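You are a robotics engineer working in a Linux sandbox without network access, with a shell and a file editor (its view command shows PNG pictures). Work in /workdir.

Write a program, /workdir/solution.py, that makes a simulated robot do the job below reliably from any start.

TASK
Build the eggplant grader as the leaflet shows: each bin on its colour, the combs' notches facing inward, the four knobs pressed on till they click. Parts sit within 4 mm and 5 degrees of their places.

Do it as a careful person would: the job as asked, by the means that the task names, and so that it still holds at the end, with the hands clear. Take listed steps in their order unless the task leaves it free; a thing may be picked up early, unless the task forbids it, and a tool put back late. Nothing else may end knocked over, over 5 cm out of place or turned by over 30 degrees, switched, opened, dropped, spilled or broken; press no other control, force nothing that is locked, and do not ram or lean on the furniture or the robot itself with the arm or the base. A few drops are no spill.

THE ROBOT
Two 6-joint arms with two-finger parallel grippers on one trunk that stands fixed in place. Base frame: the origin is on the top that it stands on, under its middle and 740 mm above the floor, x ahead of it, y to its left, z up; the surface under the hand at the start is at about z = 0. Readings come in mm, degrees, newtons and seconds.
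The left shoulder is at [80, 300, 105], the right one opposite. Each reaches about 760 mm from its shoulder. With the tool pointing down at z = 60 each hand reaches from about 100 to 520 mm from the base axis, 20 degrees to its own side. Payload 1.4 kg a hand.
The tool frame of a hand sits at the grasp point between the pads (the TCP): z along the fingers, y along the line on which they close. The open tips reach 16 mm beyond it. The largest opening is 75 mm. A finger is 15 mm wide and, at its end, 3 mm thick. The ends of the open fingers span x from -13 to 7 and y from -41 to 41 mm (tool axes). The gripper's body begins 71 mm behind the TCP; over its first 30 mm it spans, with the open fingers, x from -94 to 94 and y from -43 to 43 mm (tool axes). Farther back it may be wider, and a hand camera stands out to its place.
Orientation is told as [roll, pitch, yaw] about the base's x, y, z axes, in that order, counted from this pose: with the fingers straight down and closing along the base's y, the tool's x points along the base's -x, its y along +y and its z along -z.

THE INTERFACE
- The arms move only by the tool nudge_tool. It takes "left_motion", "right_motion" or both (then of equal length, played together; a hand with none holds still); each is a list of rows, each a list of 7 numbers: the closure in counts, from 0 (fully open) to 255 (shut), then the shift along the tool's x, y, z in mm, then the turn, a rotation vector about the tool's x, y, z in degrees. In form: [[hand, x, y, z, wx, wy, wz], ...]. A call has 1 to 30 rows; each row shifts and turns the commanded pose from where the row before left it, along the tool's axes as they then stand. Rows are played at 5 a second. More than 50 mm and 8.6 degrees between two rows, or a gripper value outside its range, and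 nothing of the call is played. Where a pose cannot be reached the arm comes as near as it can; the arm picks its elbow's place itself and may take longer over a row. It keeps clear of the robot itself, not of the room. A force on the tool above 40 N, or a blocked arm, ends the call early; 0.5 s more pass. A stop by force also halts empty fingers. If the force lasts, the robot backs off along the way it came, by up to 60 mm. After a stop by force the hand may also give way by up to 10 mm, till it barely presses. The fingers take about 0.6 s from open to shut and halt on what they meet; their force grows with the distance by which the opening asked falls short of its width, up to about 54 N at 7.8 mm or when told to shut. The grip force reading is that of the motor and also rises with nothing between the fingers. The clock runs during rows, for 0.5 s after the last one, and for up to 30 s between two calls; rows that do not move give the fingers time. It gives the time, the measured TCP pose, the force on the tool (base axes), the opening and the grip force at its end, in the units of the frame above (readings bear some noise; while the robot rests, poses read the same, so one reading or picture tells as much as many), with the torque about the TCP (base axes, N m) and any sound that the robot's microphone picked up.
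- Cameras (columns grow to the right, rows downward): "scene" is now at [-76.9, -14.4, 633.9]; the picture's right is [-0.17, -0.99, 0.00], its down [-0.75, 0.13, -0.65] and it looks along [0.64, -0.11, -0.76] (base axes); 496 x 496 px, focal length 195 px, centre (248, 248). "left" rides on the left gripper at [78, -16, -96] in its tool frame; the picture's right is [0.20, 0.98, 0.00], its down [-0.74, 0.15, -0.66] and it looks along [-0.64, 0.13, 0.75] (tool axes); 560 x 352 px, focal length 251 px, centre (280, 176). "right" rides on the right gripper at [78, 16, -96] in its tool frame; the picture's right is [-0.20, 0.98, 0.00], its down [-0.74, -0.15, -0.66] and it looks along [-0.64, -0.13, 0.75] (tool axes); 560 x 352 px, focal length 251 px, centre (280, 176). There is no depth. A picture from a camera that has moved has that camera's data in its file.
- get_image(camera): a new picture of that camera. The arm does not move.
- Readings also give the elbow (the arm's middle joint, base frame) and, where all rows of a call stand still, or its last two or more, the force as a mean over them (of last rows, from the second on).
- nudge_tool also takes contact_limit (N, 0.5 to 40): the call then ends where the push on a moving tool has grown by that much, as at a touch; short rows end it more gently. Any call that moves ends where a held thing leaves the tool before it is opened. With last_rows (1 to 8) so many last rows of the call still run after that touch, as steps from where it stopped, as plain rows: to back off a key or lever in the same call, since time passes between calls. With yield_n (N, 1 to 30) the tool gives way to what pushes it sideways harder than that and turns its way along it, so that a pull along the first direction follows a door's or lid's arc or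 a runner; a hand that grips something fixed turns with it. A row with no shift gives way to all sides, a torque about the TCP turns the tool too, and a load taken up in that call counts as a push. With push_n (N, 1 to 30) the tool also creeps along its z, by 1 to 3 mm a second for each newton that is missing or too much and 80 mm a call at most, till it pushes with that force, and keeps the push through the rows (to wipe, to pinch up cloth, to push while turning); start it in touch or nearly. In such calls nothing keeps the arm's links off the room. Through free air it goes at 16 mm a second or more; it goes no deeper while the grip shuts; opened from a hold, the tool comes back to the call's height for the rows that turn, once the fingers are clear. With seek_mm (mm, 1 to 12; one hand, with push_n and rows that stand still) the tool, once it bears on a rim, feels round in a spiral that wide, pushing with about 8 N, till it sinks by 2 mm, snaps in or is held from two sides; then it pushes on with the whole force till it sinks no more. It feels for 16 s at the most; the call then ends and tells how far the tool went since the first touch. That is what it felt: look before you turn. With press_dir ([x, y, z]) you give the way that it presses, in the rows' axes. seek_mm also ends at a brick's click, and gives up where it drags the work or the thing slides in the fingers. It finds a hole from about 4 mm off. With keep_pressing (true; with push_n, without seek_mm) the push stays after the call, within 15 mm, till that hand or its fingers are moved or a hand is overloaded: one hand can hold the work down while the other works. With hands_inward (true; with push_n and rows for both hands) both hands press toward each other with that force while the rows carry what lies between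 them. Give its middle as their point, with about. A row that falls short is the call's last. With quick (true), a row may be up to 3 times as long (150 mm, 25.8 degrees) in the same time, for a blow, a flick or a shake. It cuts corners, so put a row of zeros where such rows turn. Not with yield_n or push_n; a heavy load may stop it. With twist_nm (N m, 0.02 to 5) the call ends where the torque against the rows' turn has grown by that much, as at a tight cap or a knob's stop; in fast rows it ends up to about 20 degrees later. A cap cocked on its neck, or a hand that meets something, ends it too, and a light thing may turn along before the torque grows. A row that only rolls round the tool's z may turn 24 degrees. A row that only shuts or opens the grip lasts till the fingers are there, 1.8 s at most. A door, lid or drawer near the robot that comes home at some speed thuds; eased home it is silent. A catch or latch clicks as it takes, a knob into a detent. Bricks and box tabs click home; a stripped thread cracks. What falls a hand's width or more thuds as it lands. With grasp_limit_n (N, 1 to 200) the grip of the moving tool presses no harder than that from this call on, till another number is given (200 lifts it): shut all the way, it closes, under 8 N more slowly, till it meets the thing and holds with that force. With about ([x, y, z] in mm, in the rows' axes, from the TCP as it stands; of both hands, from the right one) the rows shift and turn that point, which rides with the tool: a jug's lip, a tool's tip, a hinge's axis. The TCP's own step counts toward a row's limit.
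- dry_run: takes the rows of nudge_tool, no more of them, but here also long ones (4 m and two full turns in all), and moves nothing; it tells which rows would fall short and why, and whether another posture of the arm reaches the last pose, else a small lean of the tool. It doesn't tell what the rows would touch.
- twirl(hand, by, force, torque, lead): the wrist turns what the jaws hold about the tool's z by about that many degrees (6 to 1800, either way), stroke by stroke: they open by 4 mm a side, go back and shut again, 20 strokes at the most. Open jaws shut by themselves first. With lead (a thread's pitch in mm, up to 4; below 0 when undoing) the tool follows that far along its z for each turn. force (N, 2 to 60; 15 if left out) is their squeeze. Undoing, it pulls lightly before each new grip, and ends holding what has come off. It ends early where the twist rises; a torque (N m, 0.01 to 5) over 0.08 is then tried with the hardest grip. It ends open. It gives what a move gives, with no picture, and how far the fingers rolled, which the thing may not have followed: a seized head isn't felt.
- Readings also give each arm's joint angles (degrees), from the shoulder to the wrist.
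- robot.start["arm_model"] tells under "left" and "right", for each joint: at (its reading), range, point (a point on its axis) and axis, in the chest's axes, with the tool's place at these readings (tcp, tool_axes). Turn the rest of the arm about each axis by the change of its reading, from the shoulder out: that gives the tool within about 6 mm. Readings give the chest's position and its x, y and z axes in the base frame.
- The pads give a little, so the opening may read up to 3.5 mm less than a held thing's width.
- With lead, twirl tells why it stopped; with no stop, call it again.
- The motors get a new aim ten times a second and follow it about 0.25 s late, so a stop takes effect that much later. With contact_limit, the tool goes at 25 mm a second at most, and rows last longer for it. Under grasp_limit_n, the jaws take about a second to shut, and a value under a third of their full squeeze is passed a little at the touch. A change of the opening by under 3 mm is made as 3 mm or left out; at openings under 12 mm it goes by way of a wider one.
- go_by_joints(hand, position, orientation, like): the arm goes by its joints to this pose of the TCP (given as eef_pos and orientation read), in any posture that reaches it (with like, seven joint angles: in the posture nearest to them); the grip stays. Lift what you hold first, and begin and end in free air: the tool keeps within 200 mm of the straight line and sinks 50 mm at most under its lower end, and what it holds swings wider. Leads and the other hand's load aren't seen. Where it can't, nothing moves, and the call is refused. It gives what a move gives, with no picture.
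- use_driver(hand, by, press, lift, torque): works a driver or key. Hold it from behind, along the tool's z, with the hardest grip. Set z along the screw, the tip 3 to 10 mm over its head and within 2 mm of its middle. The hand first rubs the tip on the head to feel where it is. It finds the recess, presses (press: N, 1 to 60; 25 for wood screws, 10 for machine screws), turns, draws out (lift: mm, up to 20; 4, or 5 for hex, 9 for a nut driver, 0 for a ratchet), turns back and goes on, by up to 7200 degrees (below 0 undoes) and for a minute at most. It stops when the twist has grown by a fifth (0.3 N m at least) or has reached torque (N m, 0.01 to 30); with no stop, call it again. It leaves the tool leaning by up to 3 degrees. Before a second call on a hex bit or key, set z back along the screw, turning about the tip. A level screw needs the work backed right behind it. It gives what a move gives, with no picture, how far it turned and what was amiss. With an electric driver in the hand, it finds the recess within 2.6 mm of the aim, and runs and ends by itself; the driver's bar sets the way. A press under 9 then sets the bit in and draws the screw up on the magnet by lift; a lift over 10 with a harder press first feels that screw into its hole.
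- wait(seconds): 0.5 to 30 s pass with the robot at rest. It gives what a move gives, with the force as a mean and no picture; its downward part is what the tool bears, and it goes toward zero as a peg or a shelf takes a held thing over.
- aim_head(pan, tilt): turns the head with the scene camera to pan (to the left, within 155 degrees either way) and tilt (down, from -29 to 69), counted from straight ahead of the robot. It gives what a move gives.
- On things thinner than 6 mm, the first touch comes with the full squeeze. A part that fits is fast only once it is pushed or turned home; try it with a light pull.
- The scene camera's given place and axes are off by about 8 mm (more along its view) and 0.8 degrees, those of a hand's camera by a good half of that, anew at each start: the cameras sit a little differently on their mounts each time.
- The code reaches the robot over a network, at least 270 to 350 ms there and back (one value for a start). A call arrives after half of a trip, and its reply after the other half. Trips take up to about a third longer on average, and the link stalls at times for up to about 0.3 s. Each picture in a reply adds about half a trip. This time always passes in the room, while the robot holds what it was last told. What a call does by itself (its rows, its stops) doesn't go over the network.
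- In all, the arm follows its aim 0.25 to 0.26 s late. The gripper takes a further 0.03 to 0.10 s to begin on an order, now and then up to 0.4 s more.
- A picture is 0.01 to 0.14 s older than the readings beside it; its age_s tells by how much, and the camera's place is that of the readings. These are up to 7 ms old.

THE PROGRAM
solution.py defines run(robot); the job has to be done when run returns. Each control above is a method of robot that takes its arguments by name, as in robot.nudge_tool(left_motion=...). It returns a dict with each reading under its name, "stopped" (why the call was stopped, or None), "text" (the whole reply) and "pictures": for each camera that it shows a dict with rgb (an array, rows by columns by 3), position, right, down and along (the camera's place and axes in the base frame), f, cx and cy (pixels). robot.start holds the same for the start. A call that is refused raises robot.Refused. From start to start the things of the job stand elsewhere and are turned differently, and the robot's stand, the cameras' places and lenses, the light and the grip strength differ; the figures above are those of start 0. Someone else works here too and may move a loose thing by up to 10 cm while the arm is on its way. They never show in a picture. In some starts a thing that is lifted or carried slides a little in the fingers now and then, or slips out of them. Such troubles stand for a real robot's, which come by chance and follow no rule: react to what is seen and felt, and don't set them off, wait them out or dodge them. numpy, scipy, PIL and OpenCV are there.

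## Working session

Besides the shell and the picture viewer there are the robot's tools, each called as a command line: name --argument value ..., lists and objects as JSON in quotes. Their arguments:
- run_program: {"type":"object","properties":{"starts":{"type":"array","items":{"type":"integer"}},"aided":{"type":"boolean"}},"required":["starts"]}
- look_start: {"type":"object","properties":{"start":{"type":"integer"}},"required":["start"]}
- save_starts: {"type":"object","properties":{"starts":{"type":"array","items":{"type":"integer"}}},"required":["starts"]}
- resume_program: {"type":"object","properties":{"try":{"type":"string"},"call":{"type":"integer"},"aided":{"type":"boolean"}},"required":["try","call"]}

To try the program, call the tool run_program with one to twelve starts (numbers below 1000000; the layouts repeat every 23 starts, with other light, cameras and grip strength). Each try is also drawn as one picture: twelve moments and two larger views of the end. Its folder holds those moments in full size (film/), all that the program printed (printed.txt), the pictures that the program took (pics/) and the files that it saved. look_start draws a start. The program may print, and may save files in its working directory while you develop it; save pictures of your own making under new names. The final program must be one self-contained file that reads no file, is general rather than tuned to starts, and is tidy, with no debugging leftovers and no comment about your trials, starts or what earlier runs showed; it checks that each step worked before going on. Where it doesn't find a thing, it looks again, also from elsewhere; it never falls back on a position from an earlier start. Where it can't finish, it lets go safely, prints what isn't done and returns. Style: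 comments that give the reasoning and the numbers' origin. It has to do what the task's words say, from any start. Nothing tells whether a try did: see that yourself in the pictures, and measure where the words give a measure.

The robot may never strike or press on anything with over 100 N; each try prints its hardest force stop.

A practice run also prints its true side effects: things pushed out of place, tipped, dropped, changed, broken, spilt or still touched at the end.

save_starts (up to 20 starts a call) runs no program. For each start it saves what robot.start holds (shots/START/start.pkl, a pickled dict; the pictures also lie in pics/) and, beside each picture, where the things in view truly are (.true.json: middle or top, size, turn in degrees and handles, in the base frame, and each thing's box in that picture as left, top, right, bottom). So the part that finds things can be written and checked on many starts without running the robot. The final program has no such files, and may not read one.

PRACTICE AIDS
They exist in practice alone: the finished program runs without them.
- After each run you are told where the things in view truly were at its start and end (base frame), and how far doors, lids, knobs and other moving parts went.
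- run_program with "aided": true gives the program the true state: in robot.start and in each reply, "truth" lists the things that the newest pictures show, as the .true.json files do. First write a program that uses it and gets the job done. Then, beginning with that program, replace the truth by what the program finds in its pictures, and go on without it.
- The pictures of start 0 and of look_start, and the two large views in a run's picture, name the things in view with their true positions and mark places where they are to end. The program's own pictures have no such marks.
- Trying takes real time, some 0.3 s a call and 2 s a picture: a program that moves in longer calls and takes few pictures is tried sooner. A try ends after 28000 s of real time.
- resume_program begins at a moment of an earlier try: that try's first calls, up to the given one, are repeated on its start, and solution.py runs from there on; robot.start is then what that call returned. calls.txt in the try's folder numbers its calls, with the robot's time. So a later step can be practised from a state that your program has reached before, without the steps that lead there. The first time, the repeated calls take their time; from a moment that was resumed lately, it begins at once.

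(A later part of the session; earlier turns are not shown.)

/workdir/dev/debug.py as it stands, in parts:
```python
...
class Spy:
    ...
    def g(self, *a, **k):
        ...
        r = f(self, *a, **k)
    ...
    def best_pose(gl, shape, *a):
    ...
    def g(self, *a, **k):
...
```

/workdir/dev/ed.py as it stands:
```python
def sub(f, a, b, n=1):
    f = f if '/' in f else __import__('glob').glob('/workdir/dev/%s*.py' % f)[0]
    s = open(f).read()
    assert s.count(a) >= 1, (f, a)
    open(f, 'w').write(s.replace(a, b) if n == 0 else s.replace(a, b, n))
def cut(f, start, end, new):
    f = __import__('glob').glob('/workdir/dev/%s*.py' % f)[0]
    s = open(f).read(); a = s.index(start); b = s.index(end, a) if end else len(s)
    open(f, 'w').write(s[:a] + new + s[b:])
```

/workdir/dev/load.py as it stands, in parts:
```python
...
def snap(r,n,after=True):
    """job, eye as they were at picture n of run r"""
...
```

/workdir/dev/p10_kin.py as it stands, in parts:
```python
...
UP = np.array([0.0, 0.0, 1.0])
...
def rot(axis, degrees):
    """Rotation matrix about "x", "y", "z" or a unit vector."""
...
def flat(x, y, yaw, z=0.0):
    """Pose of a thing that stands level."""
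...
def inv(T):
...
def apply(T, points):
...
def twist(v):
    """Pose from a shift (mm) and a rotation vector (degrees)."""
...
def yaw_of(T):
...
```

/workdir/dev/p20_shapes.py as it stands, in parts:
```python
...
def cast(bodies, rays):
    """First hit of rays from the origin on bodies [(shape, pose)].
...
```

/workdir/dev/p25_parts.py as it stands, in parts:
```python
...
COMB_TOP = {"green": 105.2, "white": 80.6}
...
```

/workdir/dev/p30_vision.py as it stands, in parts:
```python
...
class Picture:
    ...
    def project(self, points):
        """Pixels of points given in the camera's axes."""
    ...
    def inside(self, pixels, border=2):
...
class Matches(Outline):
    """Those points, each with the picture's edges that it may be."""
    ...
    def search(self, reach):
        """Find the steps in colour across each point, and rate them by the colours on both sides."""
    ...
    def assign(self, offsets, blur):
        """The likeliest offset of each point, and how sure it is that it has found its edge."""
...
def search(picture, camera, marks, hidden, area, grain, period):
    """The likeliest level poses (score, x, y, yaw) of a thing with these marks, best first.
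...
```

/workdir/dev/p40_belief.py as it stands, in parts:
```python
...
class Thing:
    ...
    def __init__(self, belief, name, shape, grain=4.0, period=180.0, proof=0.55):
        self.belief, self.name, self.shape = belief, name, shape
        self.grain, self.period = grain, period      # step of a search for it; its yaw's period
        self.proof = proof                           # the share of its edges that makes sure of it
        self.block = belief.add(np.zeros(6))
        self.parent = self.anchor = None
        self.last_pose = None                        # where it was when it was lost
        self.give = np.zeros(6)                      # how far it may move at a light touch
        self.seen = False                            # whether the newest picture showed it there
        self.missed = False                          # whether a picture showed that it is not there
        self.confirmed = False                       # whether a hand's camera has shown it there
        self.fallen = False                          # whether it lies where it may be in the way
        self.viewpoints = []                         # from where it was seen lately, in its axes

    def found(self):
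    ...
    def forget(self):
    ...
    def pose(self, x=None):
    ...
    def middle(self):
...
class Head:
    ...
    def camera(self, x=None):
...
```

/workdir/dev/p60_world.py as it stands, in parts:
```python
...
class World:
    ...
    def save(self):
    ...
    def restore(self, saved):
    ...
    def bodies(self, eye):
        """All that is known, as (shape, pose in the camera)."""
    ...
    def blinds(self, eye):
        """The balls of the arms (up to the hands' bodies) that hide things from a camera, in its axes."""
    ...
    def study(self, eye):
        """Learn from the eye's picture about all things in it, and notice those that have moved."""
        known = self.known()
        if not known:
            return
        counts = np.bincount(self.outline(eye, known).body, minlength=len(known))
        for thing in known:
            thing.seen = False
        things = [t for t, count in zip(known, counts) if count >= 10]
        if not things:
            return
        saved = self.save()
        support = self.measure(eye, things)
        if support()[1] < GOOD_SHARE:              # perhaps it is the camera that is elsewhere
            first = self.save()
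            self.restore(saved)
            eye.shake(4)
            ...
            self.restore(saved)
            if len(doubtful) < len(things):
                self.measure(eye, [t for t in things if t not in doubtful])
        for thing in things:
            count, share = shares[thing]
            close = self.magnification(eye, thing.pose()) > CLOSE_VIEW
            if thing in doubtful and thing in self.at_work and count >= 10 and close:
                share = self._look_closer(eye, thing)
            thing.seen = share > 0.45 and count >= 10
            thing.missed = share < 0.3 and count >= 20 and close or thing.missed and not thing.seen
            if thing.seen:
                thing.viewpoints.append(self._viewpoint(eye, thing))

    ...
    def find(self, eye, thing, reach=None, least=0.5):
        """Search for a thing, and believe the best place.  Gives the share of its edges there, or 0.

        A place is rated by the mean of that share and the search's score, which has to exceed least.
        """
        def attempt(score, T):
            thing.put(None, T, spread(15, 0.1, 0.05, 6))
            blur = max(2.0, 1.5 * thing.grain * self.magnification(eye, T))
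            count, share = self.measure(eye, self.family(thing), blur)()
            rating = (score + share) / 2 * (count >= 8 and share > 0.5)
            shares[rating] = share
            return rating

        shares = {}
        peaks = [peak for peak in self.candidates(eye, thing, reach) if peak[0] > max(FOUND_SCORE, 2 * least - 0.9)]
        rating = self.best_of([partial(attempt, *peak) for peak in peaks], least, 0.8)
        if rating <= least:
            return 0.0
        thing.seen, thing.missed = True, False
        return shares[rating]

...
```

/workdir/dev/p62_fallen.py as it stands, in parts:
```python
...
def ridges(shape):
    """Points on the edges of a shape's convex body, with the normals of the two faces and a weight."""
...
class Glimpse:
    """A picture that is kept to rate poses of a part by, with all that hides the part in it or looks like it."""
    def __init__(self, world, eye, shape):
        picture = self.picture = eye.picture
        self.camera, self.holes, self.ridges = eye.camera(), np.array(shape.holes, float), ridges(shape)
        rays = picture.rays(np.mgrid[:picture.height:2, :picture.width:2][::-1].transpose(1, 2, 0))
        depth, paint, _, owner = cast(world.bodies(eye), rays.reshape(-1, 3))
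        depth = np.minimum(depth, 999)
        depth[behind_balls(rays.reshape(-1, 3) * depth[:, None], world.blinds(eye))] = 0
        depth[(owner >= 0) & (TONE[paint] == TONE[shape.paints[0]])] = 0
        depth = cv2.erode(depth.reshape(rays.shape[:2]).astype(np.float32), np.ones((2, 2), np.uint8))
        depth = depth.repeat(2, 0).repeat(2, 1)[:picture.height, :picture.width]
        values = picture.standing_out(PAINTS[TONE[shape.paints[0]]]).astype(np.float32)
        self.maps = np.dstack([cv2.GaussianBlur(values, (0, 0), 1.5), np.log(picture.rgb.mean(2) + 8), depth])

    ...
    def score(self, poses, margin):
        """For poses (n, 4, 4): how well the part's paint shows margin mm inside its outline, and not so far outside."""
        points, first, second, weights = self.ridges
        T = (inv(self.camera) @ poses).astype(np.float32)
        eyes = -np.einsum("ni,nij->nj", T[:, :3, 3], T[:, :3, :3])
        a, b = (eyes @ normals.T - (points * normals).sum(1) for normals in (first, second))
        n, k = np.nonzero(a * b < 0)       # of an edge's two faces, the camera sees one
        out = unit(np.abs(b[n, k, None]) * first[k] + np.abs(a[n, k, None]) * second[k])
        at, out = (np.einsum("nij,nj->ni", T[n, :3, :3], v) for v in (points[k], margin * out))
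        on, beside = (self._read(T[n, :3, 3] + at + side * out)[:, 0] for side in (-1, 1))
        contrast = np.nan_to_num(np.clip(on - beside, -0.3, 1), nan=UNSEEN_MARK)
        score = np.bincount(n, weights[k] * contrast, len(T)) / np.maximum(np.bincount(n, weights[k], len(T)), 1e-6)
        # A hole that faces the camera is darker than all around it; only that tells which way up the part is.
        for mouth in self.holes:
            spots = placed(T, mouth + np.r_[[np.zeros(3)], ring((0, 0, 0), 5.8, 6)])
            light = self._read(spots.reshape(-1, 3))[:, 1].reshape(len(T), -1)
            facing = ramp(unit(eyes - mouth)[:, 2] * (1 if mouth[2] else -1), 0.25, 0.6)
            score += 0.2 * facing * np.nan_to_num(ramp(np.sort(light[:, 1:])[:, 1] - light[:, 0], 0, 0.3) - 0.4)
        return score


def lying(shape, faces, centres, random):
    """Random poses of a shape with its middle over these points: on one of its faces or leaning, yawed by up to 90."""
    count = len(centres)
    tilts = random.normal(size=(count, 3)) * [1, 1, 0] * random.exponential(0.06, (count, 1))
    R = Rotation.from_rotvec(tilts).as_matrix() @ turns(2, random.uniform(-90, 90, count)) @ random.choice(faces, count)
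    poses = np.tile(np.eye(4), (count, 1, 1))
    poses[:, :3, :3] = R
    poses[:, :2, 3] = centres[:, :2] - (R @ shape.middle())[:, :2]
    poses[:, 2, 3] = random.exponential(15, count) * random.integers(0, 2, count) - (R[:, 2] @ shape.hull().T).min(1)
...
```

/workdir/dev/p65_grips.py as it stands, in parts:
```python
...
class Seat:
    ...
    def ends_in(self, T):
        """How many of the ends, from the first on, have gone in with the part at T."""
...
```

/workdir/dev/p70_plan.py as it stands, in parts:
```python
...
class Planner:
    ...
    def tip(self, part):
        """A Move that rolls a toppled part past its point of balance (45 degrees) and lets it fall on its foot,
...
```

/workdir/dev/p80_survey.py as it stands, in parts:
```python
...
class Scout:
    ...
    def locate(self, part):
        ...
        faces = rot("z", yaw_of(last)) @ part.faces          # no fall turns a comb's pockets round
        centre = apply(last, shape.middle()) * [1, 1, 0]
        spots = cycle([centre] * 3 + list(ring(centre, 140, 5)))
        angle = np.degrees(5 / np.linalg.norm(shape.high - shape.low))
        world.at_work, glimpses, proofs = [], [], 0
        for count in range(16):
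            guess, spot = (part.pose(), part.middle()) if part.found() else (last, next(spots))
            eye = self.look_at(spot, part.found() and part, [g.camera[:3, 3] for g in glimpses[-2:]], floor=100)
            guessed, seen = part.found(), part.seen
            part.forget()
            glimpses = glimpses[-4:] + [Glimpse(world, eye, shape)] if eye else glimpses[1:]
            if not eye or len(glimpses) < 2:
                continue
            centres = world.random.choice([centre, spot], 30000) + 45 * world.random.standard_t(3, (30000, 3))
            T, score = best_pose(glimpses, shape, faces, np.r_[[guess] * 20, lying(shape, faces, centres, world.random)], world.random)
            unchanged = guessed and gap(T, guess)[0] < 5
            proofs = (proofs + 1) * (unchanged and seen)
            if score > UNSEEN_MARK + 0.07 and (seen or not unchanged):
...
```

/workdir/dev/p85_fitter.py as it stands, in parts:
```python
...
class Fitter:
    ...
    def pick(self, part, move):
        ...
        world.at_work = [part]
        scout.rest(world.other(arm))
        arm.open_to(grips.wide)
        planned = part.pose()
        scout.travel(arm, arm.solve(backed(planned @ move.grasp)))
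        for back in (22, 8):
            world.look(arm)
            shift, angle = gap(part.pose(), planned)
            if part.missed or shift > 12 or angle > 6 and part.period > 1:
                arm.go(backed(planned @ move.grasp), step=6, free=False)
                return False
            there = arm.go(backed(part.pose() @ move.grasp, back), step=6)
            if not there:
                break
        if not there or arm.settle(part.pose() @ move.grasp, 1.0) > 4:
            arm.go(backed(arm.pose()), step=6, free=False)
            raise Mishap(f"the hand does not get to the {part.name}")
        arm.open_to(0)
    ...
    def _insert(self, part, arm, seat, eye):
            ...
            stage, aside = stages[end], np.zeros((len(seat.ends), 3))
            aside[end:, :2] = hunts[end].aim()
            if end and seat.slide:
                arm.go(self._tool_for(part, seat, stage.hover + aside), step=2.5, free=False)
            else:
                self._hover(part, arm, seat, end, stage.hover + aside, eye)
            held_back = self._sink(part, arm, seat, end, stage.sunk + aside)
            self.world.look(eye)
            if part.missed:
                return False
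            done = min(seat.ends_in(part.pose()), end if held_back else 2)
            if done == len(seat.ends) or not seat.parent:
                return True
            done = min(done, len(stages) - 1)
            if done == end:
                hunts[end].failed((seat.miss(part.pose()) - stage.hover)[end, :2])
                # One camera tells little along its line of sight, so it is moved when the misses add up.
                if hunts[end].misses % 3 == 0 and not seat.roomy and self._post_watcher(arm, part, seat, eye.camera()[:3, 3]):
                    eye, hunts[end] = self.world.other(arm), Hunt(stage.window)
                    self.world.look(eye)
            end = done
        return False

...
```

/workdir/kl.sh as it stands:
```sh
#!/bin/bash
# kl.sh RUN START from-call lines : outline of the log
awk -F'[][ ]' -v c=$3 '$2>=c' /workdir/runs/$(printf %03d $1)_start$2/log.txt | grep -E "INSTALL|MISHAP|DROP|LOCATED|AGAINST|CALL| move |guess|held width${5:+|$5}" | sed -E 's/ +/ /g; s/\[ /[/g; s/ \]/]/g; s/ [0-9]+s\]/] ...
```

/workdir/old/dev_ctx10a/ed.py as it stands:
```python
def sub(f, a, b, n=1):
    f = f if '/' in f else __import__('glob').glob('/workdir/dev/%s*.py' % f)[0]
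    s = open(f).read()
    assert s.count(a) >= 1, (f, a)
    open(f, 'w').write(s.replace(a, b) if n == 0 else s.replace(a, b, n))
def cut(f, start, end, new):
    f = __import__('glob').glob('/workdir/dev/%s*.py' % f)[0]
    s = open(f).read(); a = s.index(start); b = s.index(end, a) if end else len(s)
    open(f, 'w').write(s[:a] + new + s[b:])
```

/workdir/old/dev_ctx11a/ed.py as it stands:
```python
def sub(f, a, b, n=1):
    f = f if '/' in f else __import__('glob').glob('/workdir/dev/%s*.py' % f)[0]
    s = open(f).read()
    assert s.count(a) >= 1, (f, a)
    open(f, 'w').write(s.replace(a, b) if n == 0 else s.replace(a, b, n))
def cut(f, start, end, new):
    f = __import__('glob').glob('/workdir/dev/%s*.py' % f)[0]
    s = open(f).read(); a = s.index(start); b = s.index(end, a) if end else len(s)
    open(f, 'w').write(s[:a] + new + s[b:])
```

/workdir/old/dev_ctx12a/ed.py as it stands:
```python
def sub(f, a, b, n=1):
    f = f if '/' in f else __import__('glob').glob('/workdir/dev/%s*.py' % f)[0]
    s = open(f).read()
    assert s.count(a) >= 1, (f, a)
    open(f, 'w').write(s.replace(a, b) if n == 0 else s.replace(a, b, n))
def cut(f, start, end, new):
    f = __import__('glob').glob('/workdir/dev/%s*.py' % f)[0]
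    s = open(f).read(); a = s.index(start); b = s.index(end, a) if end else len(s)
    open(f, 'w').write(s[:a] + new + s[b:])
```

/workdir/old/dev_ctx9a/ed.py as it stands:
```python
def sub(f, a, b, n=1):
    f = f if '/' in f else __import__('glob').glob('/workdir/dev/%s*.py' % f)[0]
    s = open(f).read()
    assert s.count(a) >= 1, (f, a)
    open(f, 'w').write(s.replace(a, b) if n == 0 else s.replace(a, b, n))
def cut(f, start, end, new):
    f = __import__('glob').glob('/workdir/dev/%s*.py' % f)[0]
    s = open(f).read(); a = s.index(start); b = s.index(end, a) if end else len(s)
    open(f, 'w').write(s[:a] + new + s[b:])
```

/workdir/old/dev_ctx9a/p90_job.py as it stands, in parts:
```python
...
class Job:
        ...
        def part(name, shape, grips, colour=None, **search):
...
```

```bash
cd /workdir; python3 - <<'E'
exec(open('dev/ed.py').read())
sub('p40','''        self.seen = False                            # whether the newest picture showed it there''',
'''        self.seen = 0.0                              # the share of its edges, if the newest picture showed it there''')
sub('p60','''            thing.seen = False
''','''            thing.seen = 0.0
''')
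sub('p60','''            thing.seen = share > 0.45 and count >= 10
''','''            thing.seen = share * (share > 0.45 and count >= 10)
''')
sub('p60','''        thing.seen, thing.missed = True, False
        return shares[rating]''','''        thing.seen, thing.missed = shares[rating], False
        return thing.seen''')
sub('p80','''guessed, seen = part.found(), part.seen
''','''guessed, seen = part.found(), part.seen > 0
''')
sub('p85','''            if part.missed or shift > 12 or angle > 6 and part.period > 1:
''','''            if back > 8 and 0 < part.seen < 0.62 and not (part.parent or part.fallen):
                part.forget()                      # moved along its length, it still shows half of its edges
            if not part.found() or part.missed or shift > 12 or angle > 6 and part.period > 1:
''')
sub('p85','''            if part.missed:
                return False
            done = min(seat.ends_in(part.pose()), end if held_back else 2)
            if done == len(seat.ends) or not seat.parent:
                return True
''','''            done = min(seat.ends_in(part.pose()), end if held_back else 2)
            if not seat.parent or done == len(seat.ends) and not part.missed:
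                return True
            if part.missed:
                return False
''')
E
./kl.sh 31 90 420 30; grep -E "AGAINST|verdict|SITS" runs/031_start90/log.txt | awk -F'[][ ]' '$2>=420 && $2<=530' | cut -c1-150
```

```text
[424 p143] guess 0.52 [54 75] [418.5 -67.9 62.3] yaw -174 up [-1. 2.6 9.6]
[426 p144] guess 0.47 [52 70 58] [420.9 -79. 67.2] yaw -177 up [0.9 1.9 9.8]
[428 p145] guess 0.47 [51 73 58 55] [420.8 -78. 67.] yaw -177 up [1.1 1.9 9.8]
[430 p146] guess 0.49 [50 73 55 56 70] [420.5 -73.3 65.5] yaw -174 up [-0.2 1.7 9.9]
[430 p146] LOCATED rod 
[430 p146] INSTALL rod [420.5 -73.3 65.5] -> [415.8 -105.9 96.7]
[430 p146] move right cost 1.0 direct lean 12 grasp [0. 0. 0.] lean 22
[440 p148] held width 8.8 [-0.2 0.3 -0.7 -0.1 0.1 0.1]
[476 p162] AGAINST right rod TRUE [31. 65. 75.] z[42.0, 109.0] tilt 79
[483 p164] AGAINST right rod TRUE [31. 65. 75.] z[42.0, 109.0] tilt 79
[485 p165] AGAINST right rod TRUE [31. 65. 75.] z[42.0, 109.0] tilt 79
[489 p167] guess 0.45 [54 62] [421.7 -162.6 79.8] yaw -175 up [-0.4 2. 9.8]
[492 p168] guess 0.46 [54 59 64] [421.3 -160.2 81.1] yaw -174 up [-1.2 1.7 9.8]
[495 p169] guess 0.45 [52 62 62 56] [419.1 -136.7 75.8] yaw -175 up [-0.3 1.8 9.8]
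[498 p170] guess 0.45 [54 66 63 56 49] [419.9 -135.9 75.1] yaw -175 up [0.3 1.8 9.8]
[500 p171] guess 0.49 [67 63 56 50 71] [419.9 -135.9 75.1] yaw -176 up [0.3 1.8 9.8]
[500 p171] LOCATED rod TRUE [31. 65. 75.] z[42.0, 109.0] tilt 79
[500 p171] INSTALL rod [419.4 -135.8 75.] -> [416.4 -105.3 97.1]
[500 p171] move right cost 0.2 direct lean 10 grasp [0. 0. 0.] lean 22
[510 p173] held width 8.8 [0.5 -0. 0.1 -0.1 -0.1 0.2]
[541 p185] INSTALL keeper bar [387.8 355.3 0.3] -> [356.1 34.7 117.2]
[541 p185] move left cost 2.3 direct lean 30 grasp [0. 0. 10.] lean 30
[550 p187] held width 15.1 [-1. -0.8 -0.1 0.1 0. -0.]
[587 p200] INSTALL keeper bar [229.2 354.9 0.3] -> [354.4 -244.9 92.3]
[587 p200] move left cost 5.9 via [155.8 104.2] lean 0 grasp [0. 0. 8.5] lean 0
[599 p202] held width 14.9 [-0.2 -0.4 1. 0.2 0.1 0.]
[615 p207] INSTALL keeper bar [155.2 104.2 -0.] -> [354.4 -245. 92.3]
[615 p207] move right cost 1.9 direct lean 15 grasp [0. 0. 10.] lean 15
[627 p209] held width 15.1 [-0.1 0.6 0.6 -0. -0.1 0.1]
[667 p224] INSTALL knob [517.5 -79. -0.3] -> [448.9 -244.6 105.6]
[476 p162 1294s]  AGAINST right rod TRUE [31. 65. 75.] z[42.0, 109.0] tilt 79 | est-true [-30.5  -4.4  22.4] z 80.5 114.2
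[481 p163 1309s]  verdict right rod TRUE [31. 65. 75.] z[42.0, 109.0] tilt 79 | est-true [-30.4  -4.6  22.4] z 80.5 114.2
[483 p164 1314s]  AGAINST right rod TRUE [31. 65. 75.] z[42.0, 109.0] tilt 79 | est-true [-30.2  -4.5  22.4] z 80.5 114.2
[485 p165 1320s]  AGAINST right rod TRUE [31. 65. 75.] z[42.0, 109.0] tilt 79 | est-true [-30.1  -4.5  22.4] z 80.5 114.2
[485 p165 1320s]  SITS [False]
```

```bash
cd /workdir; awk -F'[][ ]' '$2>=385 && $2<=422' runs/031_start90/log.txt | grep -v "route" | sed -E 's/ +/ /g; s/\[ /[/g; s/ \]/]/g; s/ [0-9]+s\]/]/; s/True //; s/look (left|right).*/look \1/' | cut -c1-140 | head -70
```

```text
[385 p128] TRUE [2. 61. 155.] z[129.0, 181.0] tilt 98 | est-true [-1.5 -1. 0.9] z 137.7 174.1
[385 p128] look left
[387 p129] TRUE [2. 61. 155.] z[129.0, 181.0] tilt 98 | est-true [-9.8 -0.2 0.3] z 132.1 178.5
[387 p129] look right
[388 p129] go left err [0.5 -0.9 1.6 -0.2 -0.2 0.2] F [1. -1.8 -0.5] w 8.6
[389 p130] TRUE [16. 63. 124.] z[109.0, 139.0] tilt 94 | est-true [-9.6 -1.4 -0.7] z 111.5 135.1
[389 p130] look left
[390 p131] TRUE [16. 63. 124.] z[109.0, 139.0] tilt 94 | est-true [-9.4 -1.5 -0.5] z 110.8 136.3
[390 p131] look right
[391 p131] go left err [0.4 1.7 -0.5 0.3 -0. 0.1] F [0.9 -0.7 0.1] w 8.6
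[392 p132] TRUE [14. 62. 116.] z[101.0, 131.0] tilt 94 | est-true [-11.3 0.8 -0.5] z 102.3 128.7
[392 p132] look right
[393 p132] go left err [-0.4 -0.6 -0.8 -0.1 0.1 -0.2] F [0.8 -0.9 0.] w 8.6
[394 p133] TRUE [16. 61. 115.] z[101.0, 130.0] tilt 93 | est-true [-9.8 0.2 0.] z 102.7 127.4
[394 p133] look right
[394 p133] hover 0 aim [0. 4.5 14.4] is [0.2 5.2 13.5 1.1 5.8 22.6]
[395 p133] go left err [0.1 0.1 0.8 -0. -0.1 -0.] F [1.3 -1. 0.6] w 8.6
[396 p134] TRUE [16. 61. 109.] z[95.0, 123.0] tilt 93 | est-true [-11.5 1.5 -0.4] z 96.8 120.5
[396 p134] look right
[396 p134] ENDS IN 1 [-0.8 3.4 6.5 -0.8 4.1 16.7]
[397 p134] go left err [-0.6 -1.4 0.4 -0.2 -0. -0.3] F [0.3 -1.1 -0.7] w 8.6
[398 p134] go left err [0.3 -3.4 5.6 -1. -0.4 -0.3] F [-1.2 2.8 -1.3] w 8.6
[399 p135] TRUE [12. 61. 106.] z[91.0, 121.0] tilt 94 | est-true [-11.1 0.3 -1.3] z 90.8 118.6
[399 p135] look right
[399 p135] ENDS IN 1 [-0.7 -0.3 4.7 0.5 0.2 10.8]
[400 p135] go left err [-0.1 -1.3 -0.6 -0.1 0.2 -0.1] F [0.3 -1.4 -0.3] w 8.6
[401 p135] go left err [0.2 -3. 5. -0.9 -0.2 -0.4] F [-1.3 1.7 -1.4] w 8.6
[402 p136] TRUE [11. 61. 105.] z[91.0, 120.0] tilt 93 | est-true [-10.4 0.1 -0.9] z 90.5 117.8
[402 p136] look right
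[402 p136] ENDS IN 1 [-0.9 -0.7 3.9 0.9 -0.2 10.4]
[403 p136] go left err [-0.1 -1.1 -1.5 -0.1 0. 0.1] F [2.1 -2.2 0.3] w 8.6
[404 p136] go left err [-0.3 -2.6 4.4 -1. -0.1 -0.3] F [-0.5 0.6 -1.5] w 8.6
[405 p137] TRUE [11. 60. 105.] z[91.0, 119.0] tilt 93 | est-true [-10.8 0.7 -1.4] z 90.2 117.0
[405 p137] look right
[405 p137] ENDS IN 1 [-0.5 -1.2 3.1 1. -0.7 10.2]
[406 p137] REPOST True
[407 p138] TRUE [11. 60. 105.] z[91.0, 119.0] tilt 93 | est-true [-12.2 3.8 -2.6] z 87.2 117.6
[407 p138] look right
[408 p138] go left err [-1.2 -1.2 -0.8 -0. 0. -0.3] F [2.4 -1.7 0.2] w 8.6
[409 p138] go left err [-0.4 -1.6 3. -0.5 -0.2 -0.1] F [-0.3 1.6 -1.] w 8.6
[410 p139] TRUE [11. 58. 104.] z[91.0, 118.0] tilt 93 | est-true [-11.2 2.2 -1.5] z 86.5 118.5
[410 p139] look right
[410 p139] ENDS IN 2 [2. -2.5 4.7 -1.1 -2.4 6.5]
[411 p139] go left err [0.9 -1.1 4.2 -0.6 -0.4 0.2] F [-0.9 1.2 0.5] w 8.6
[412 p139] go left err [1.1 -0.8 2. -0.6 -0.4 0.2] F [1.6 0.1 1.7] w 8.6
[413 p139] go left err [0.9 -1.4 3.7 -0.6 -0.4 0.1] F [-0.6 1.5 1.] w 8.6
[415 p139] go left err [-0.7 1.1 -1.1 0.3 0.3 -0.1] F [-0.1 -0.3 -0.7] w 17.6
[416 p140] TRUE [10. 69. 77.] z[49.0, 105.0] tilt 81 | est-true [-6.6 -2.9 23.3] z 80.5 120.0
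[416 p140] look left
[417 p141] TRUE [10. 69. 77.] z[49.0, 105.0] tilt 81 | est-true [-7.5 -0.3 21.6] z 77.6 119.6
[417 p141] look right
[417 p141] AGAINST right rod TRUE [10. 69. 77.] z[49.0, 105.0] tilt 81 | est-true [-7.5 -0.3 21.6] z 77.6 119.6
[417 p141] AGAINST left rod TRUE [10. 69. 77.] z[49.0, 105.0] tilt 81 | est-true [-7.5 -0.3 21.6] z 77.6 119.6
[418 p141] go left err [0.2 1.5 -3.6 0.3 0.1 0.] F [-0.5 1. -0.4] w 17.6
[418 p141] SITS [False]
[418 p141] locate rod [421.6 -102.5 98.2]
[422 p142] look right
```

```bash
cd /workdir; python3 dev/see.py 31_92 0.9 81r 82r 83r 85r 87r 91r
```

```text
(no output)
```

View /workdir/v/a.png

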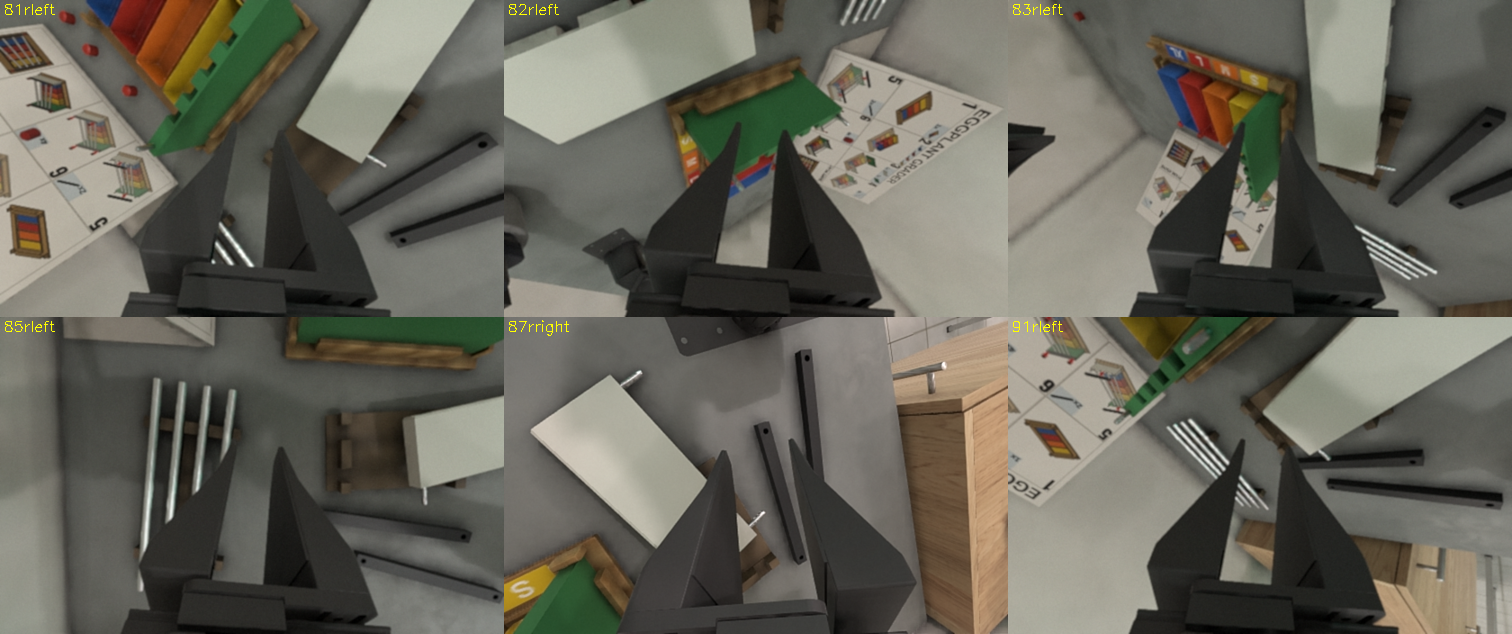

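```bash
cd /workdir
python3 - <<'E'
exec(open('dev/ed.py').read())
sub('p62','''        self.camera, self.holes, self.ridges = eye.camera(), np.array(shape.holes, float), ridges(shape)
''','''        self.camera, self.shape, self.ridges = eye.camera(), shape, ridges(shape)
        self.bodies, self.blinds = world.bodies(eye), world.blinds(eye)
''')
sub('p62','cast(world.bodies(eye), rays','cast(self.bodies, rays')
sub('p62','depth[:, None], world.blinds(eye))]','depth[:, None], self.blinds)]')
sub('p62','for mouth in self.holes:','for mouth in np.array(self.shape.holes, float):')
sub('p62','''        return score


def lying''','''        return score

    def evidence(self, T):
        """How many of the part's edges the picture shows with it at T, less those that it lacks.  Small ones count too."""
        matches = Matches(self.picture, [(self.shape, inv(self.camera) @ T)] + self.bodies, [0], self.blinds)
        matches.search(4)
        zero = np.zeros(len(matches.body))
        return (matches.assign(zero, zero + 1.2)[1] - 0.45) @ matches.fellows ** -0.6


def lying''')
E
cat > dev/t_twin.py <<'E'
exec(open('/workdir/dev/load.py').read())
def twins(colour):
    c=pose(COMB_TOP[colour]/2*UP)
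    return [c@pose(R=rot(a,d))@inv(c) for a,d in (('z',0),('z',180),('x',180),('y',180))]
if sys.argv[1]=='flat':
    G=[];rng=np.random.default_rng(0);guess=None
    for n in range(81,97):
        j,eye=snap('31_92',n);w=j.world;part=j.combs[1];last=flat(290,126,-82,30);part.forget();shape=part.shape
        faces=np.array([np.eye(3)]+[rot('z',y)@rot('y',-90) for y in (0,180)]);faces=rot('z',yaw_of(last))@faces
        G=G[-4:]+[Glimpse(w,eye,shape)]
        if len(G)<2: continue
        centres=np.array([290,126,0])+45*rng.standard_t(3,(30000,3))
        T,s=best_pose(G,shape,faces,np.r_[[last if guess is None else guess]*20,lying(shape,faces,centres,rng)],rng)
        e=np.array([[g.evidence(T@V) for g in G] for V in twins('white')]).sum(1);T=guess=T@twins('white')[e.argmax()]
        print(n,'%.2f'%s,apply(T,shape.middle()).round(),'x',T[:3,0].round(1),'z',T[:3,2].round(1),np.sort(e)[::-1].round(1))
else:
    rng=np.random.default_rng(0);out={'green':[],'white':[]}
    for r in sys.argv[1:]:
        for n in range(14,100,2):
            j,eye=snap(r,n);w=j.world
            if eye is w.head: continue
            for part in j.combs:
                if not part.found() or part.parent in w.arms: continue
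                T=part.pose();c=apply(inv(eye.camera()),part.middle())
                if not (150<np.linalg.norm(c)<380 and c[2]>0 and eye.picture.inside(eye.picture.project(c),40)): continue
                st=w.save();part.forget();g=Glimpse(w,eye,part.shape);w.restore(st)
                T=T@twist(rng.normal(size=6)*[.7,.7,.7,.3,.3,.3])
                e=[g.evidence(T@V) for V in twins(part.colour)[:2]];out[part.colour].append(e[0]-e[1])
    for k,v in out.items(): print(k,len(v),np.percentile(v,[0,5,10,25,50,75]).round(1))
E
(OMP_NUM_THREADS=1 python3 dev/t_twin.py 31_82 31_83 31_85 31_86 31_87 31_88 31_89 31_91 30_76 30_78 > /tmp/tw.txt 2>&1 &); OMP_NUM_THREADS=1 python3 dev/t_twin.py flat; sleep 10; cat /tmp/tw.txt
```

```text
82 0.59 [192. 135.  31.] x [ 0.2  0.1 -1. ] z [-0.3  1.   0. ] [10.8  9.   4.7  1.9]
83 0.65 [193. 133.  28.] x [ 0.2  0.1 -1. ] z [-0.3  0.9  0. ] [20.4 11.9  7.2  0.5]
84 0.69 [192. 133.  27.] x [ 0.1  0.1 -1. ] z [-0.3  0.9  0.1] [29.5 18.5 13.9  9.7]
85 0.66 [192. 134.  28.] x [ 0.1  0.1 -1. ] z [-0.3  0.9  0. ] [43.9 27.4 25.  15.1]
86 0.65 [192. 134.  28.] x [ 0.1  0.1 -1. ] z [-0.3  0.9  0.1] [37.6 21.5 14.4  7.3]
87 0.66 [191. 133.  28.] x [ 0.1  0.1 -1. ] z [-0.3  1.   0. ] [61.6 38.5 35.7 29.6]
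88 0.65 [191. 133.  27.] x [ 0.1  0.1 -1. ] z [-0.3  0.9  0. ] [51.9 34.8 32.6 25.4]
89 0.50 [191. 134.  27.] x [ 0.2  0.1 -1. ] z [-0.3  1.   0. ] [41.9 30.4 27.6 17.9]
90 0.48 [191. 135.  26.] x [ 0.2 -0.  -1. ] z [-0.3  1.  -0.1] [30.6 23.5 21.4  8.8]
91 0.51 [190. 133.  27.] x [ 0.2  0.  -1. ] z [-0.3  1.  -0. ] [30.2 26.8 22.9 21.6]
92 0.49 [191. 134.  26.] x [ 0.2  0.  -1. ] z [-0.3  1.  -0. ] [35.3 27.3 16.5 14.5]
93 0.47 [191. 134.  27.] x [ 0.2  0.  -1. ] z [-0.3  1.  -0. ] [34.1 25.7 14.9 11.1]
94 0.56 [191. 134.  28.] x [ 0.2  0.  -1. ] z [-0.3  0.9 -0. ] [54.  31.3 29.8 13.9]
95 0.62 [189. 133.  27.] x [ 0.2  0.  -1. ] z [-0.3  1.  -0. ] [58.9 33.9 27.  16. ]
96 0.61 [190. 134.  26.] x [ 0.2  0.  -1. ] z [-0.3  0.9 -0. ] [64.4 37.  35.1 21.9]
green 63 [-4.  -1.3 -0.5  0.7  4.7  9.2]
white 109 [-4.9  0.   0.   2.1  3.6  6. ]
```

```bash
cd /workdir && ls && ls dev && wc -l dev/p[0-9]*.py && cat build.sh && df -h . | tail -1
```

```text
__pycache__
build.sh
dev
kl.sh
lg.sh
mont.py
old
pics
runs
shots
showtruth.py
showtruth2.py
solution.py
st.sh
start0
v
A3.pkl
debug.py
dims.py
draw.py
drops27.pkl
ed.py
guard.pkl
load.py
p10_kin.py
p20_shapes.py
p25_parts.py
p30_vision.py
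p40_belief.py
p50_arm.py
p60_world.py
p62_fallen.py
p65_grips.py
p70_plan.py
p80_survey.py
p85_fitter.py
p90_job.py
rec.txt
replay.py
see.py
sim.py
t_base.py
t_base2.py
t_col.py
t_conf.py
t_dith.py
t_drops.py
t_dv.py
t_err.py
t_err2.py
t_err3.py
t_err4.py
t_evo.py
t_ext.py
t_find.py
t_find2.py
t_fine.py
t_finger.py
t_flip.py
t_grip.py
t_guard.py
t_guard2.py
t_guard3.py
t_hold.py
t_hole.py
t_judge.py
t_judge2.py
t_k.py
t_kin0.py
t_kin1.py
t_knob.py
t_lay.py
t_lead.py
t_lead2.py
t_lead3.py
t_leaf.py
t_leaf2.py
t_loc.py
t_loc2.py
t_moved.py
t_noway.py
t_parts.py
t_parts2.py
t_parts3.py
t_parts4.py
t_parts5.py
t_plan.py
t_rack.py
t_rect.py
t_rep.py
t_rib.py
t_rodprof.py
t_room.py
t_route.py
t_show.py
t_sim.py
t_slide.py
t_stiff.py
t_touch.py
t_track.py
t_twin.py
t_wall.py
x_all.py
x_arm.py
x_base.py
x_cal.py
x_dither.py
x_drop.py
x_fine.py
x_guard.py
x_land.py
x_prep.py
x_press.py
x_stress.py
x_survey.py
   194 dev/p10_kin.py
   175 dev/p20_shapes.py
   249 dev/p25_parts.py
   338 dev/p30_vision.py
   192 dev/p40_belief.py
   244 dev/p50_arm.py
   318 dev/p60_world.py
   109 dev/p62_fallen.py
   211 dev/p65_grips.py
   300 dev/p70_plan.py
   217 dev/p80_survey.py
   292 dev/p85_fitter.py
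   169 dev/p90_job.py
  3008 total
#!/bin/bash
# build.sh            -> final solution.py;  build.sh x_name -> with debug layer and that experiment's run()
cd /workdir
if [ -z "$1" ]; then cat dev/p[0-9]*.py > solution.py; else cat dev/p[0-9]*.py dev/debug.py dev/$1.py > solution.py; fi
python3 -m py_compile solution.py && wc -l solution.py
/dev/vda        252G   28G   54G  35% /
```

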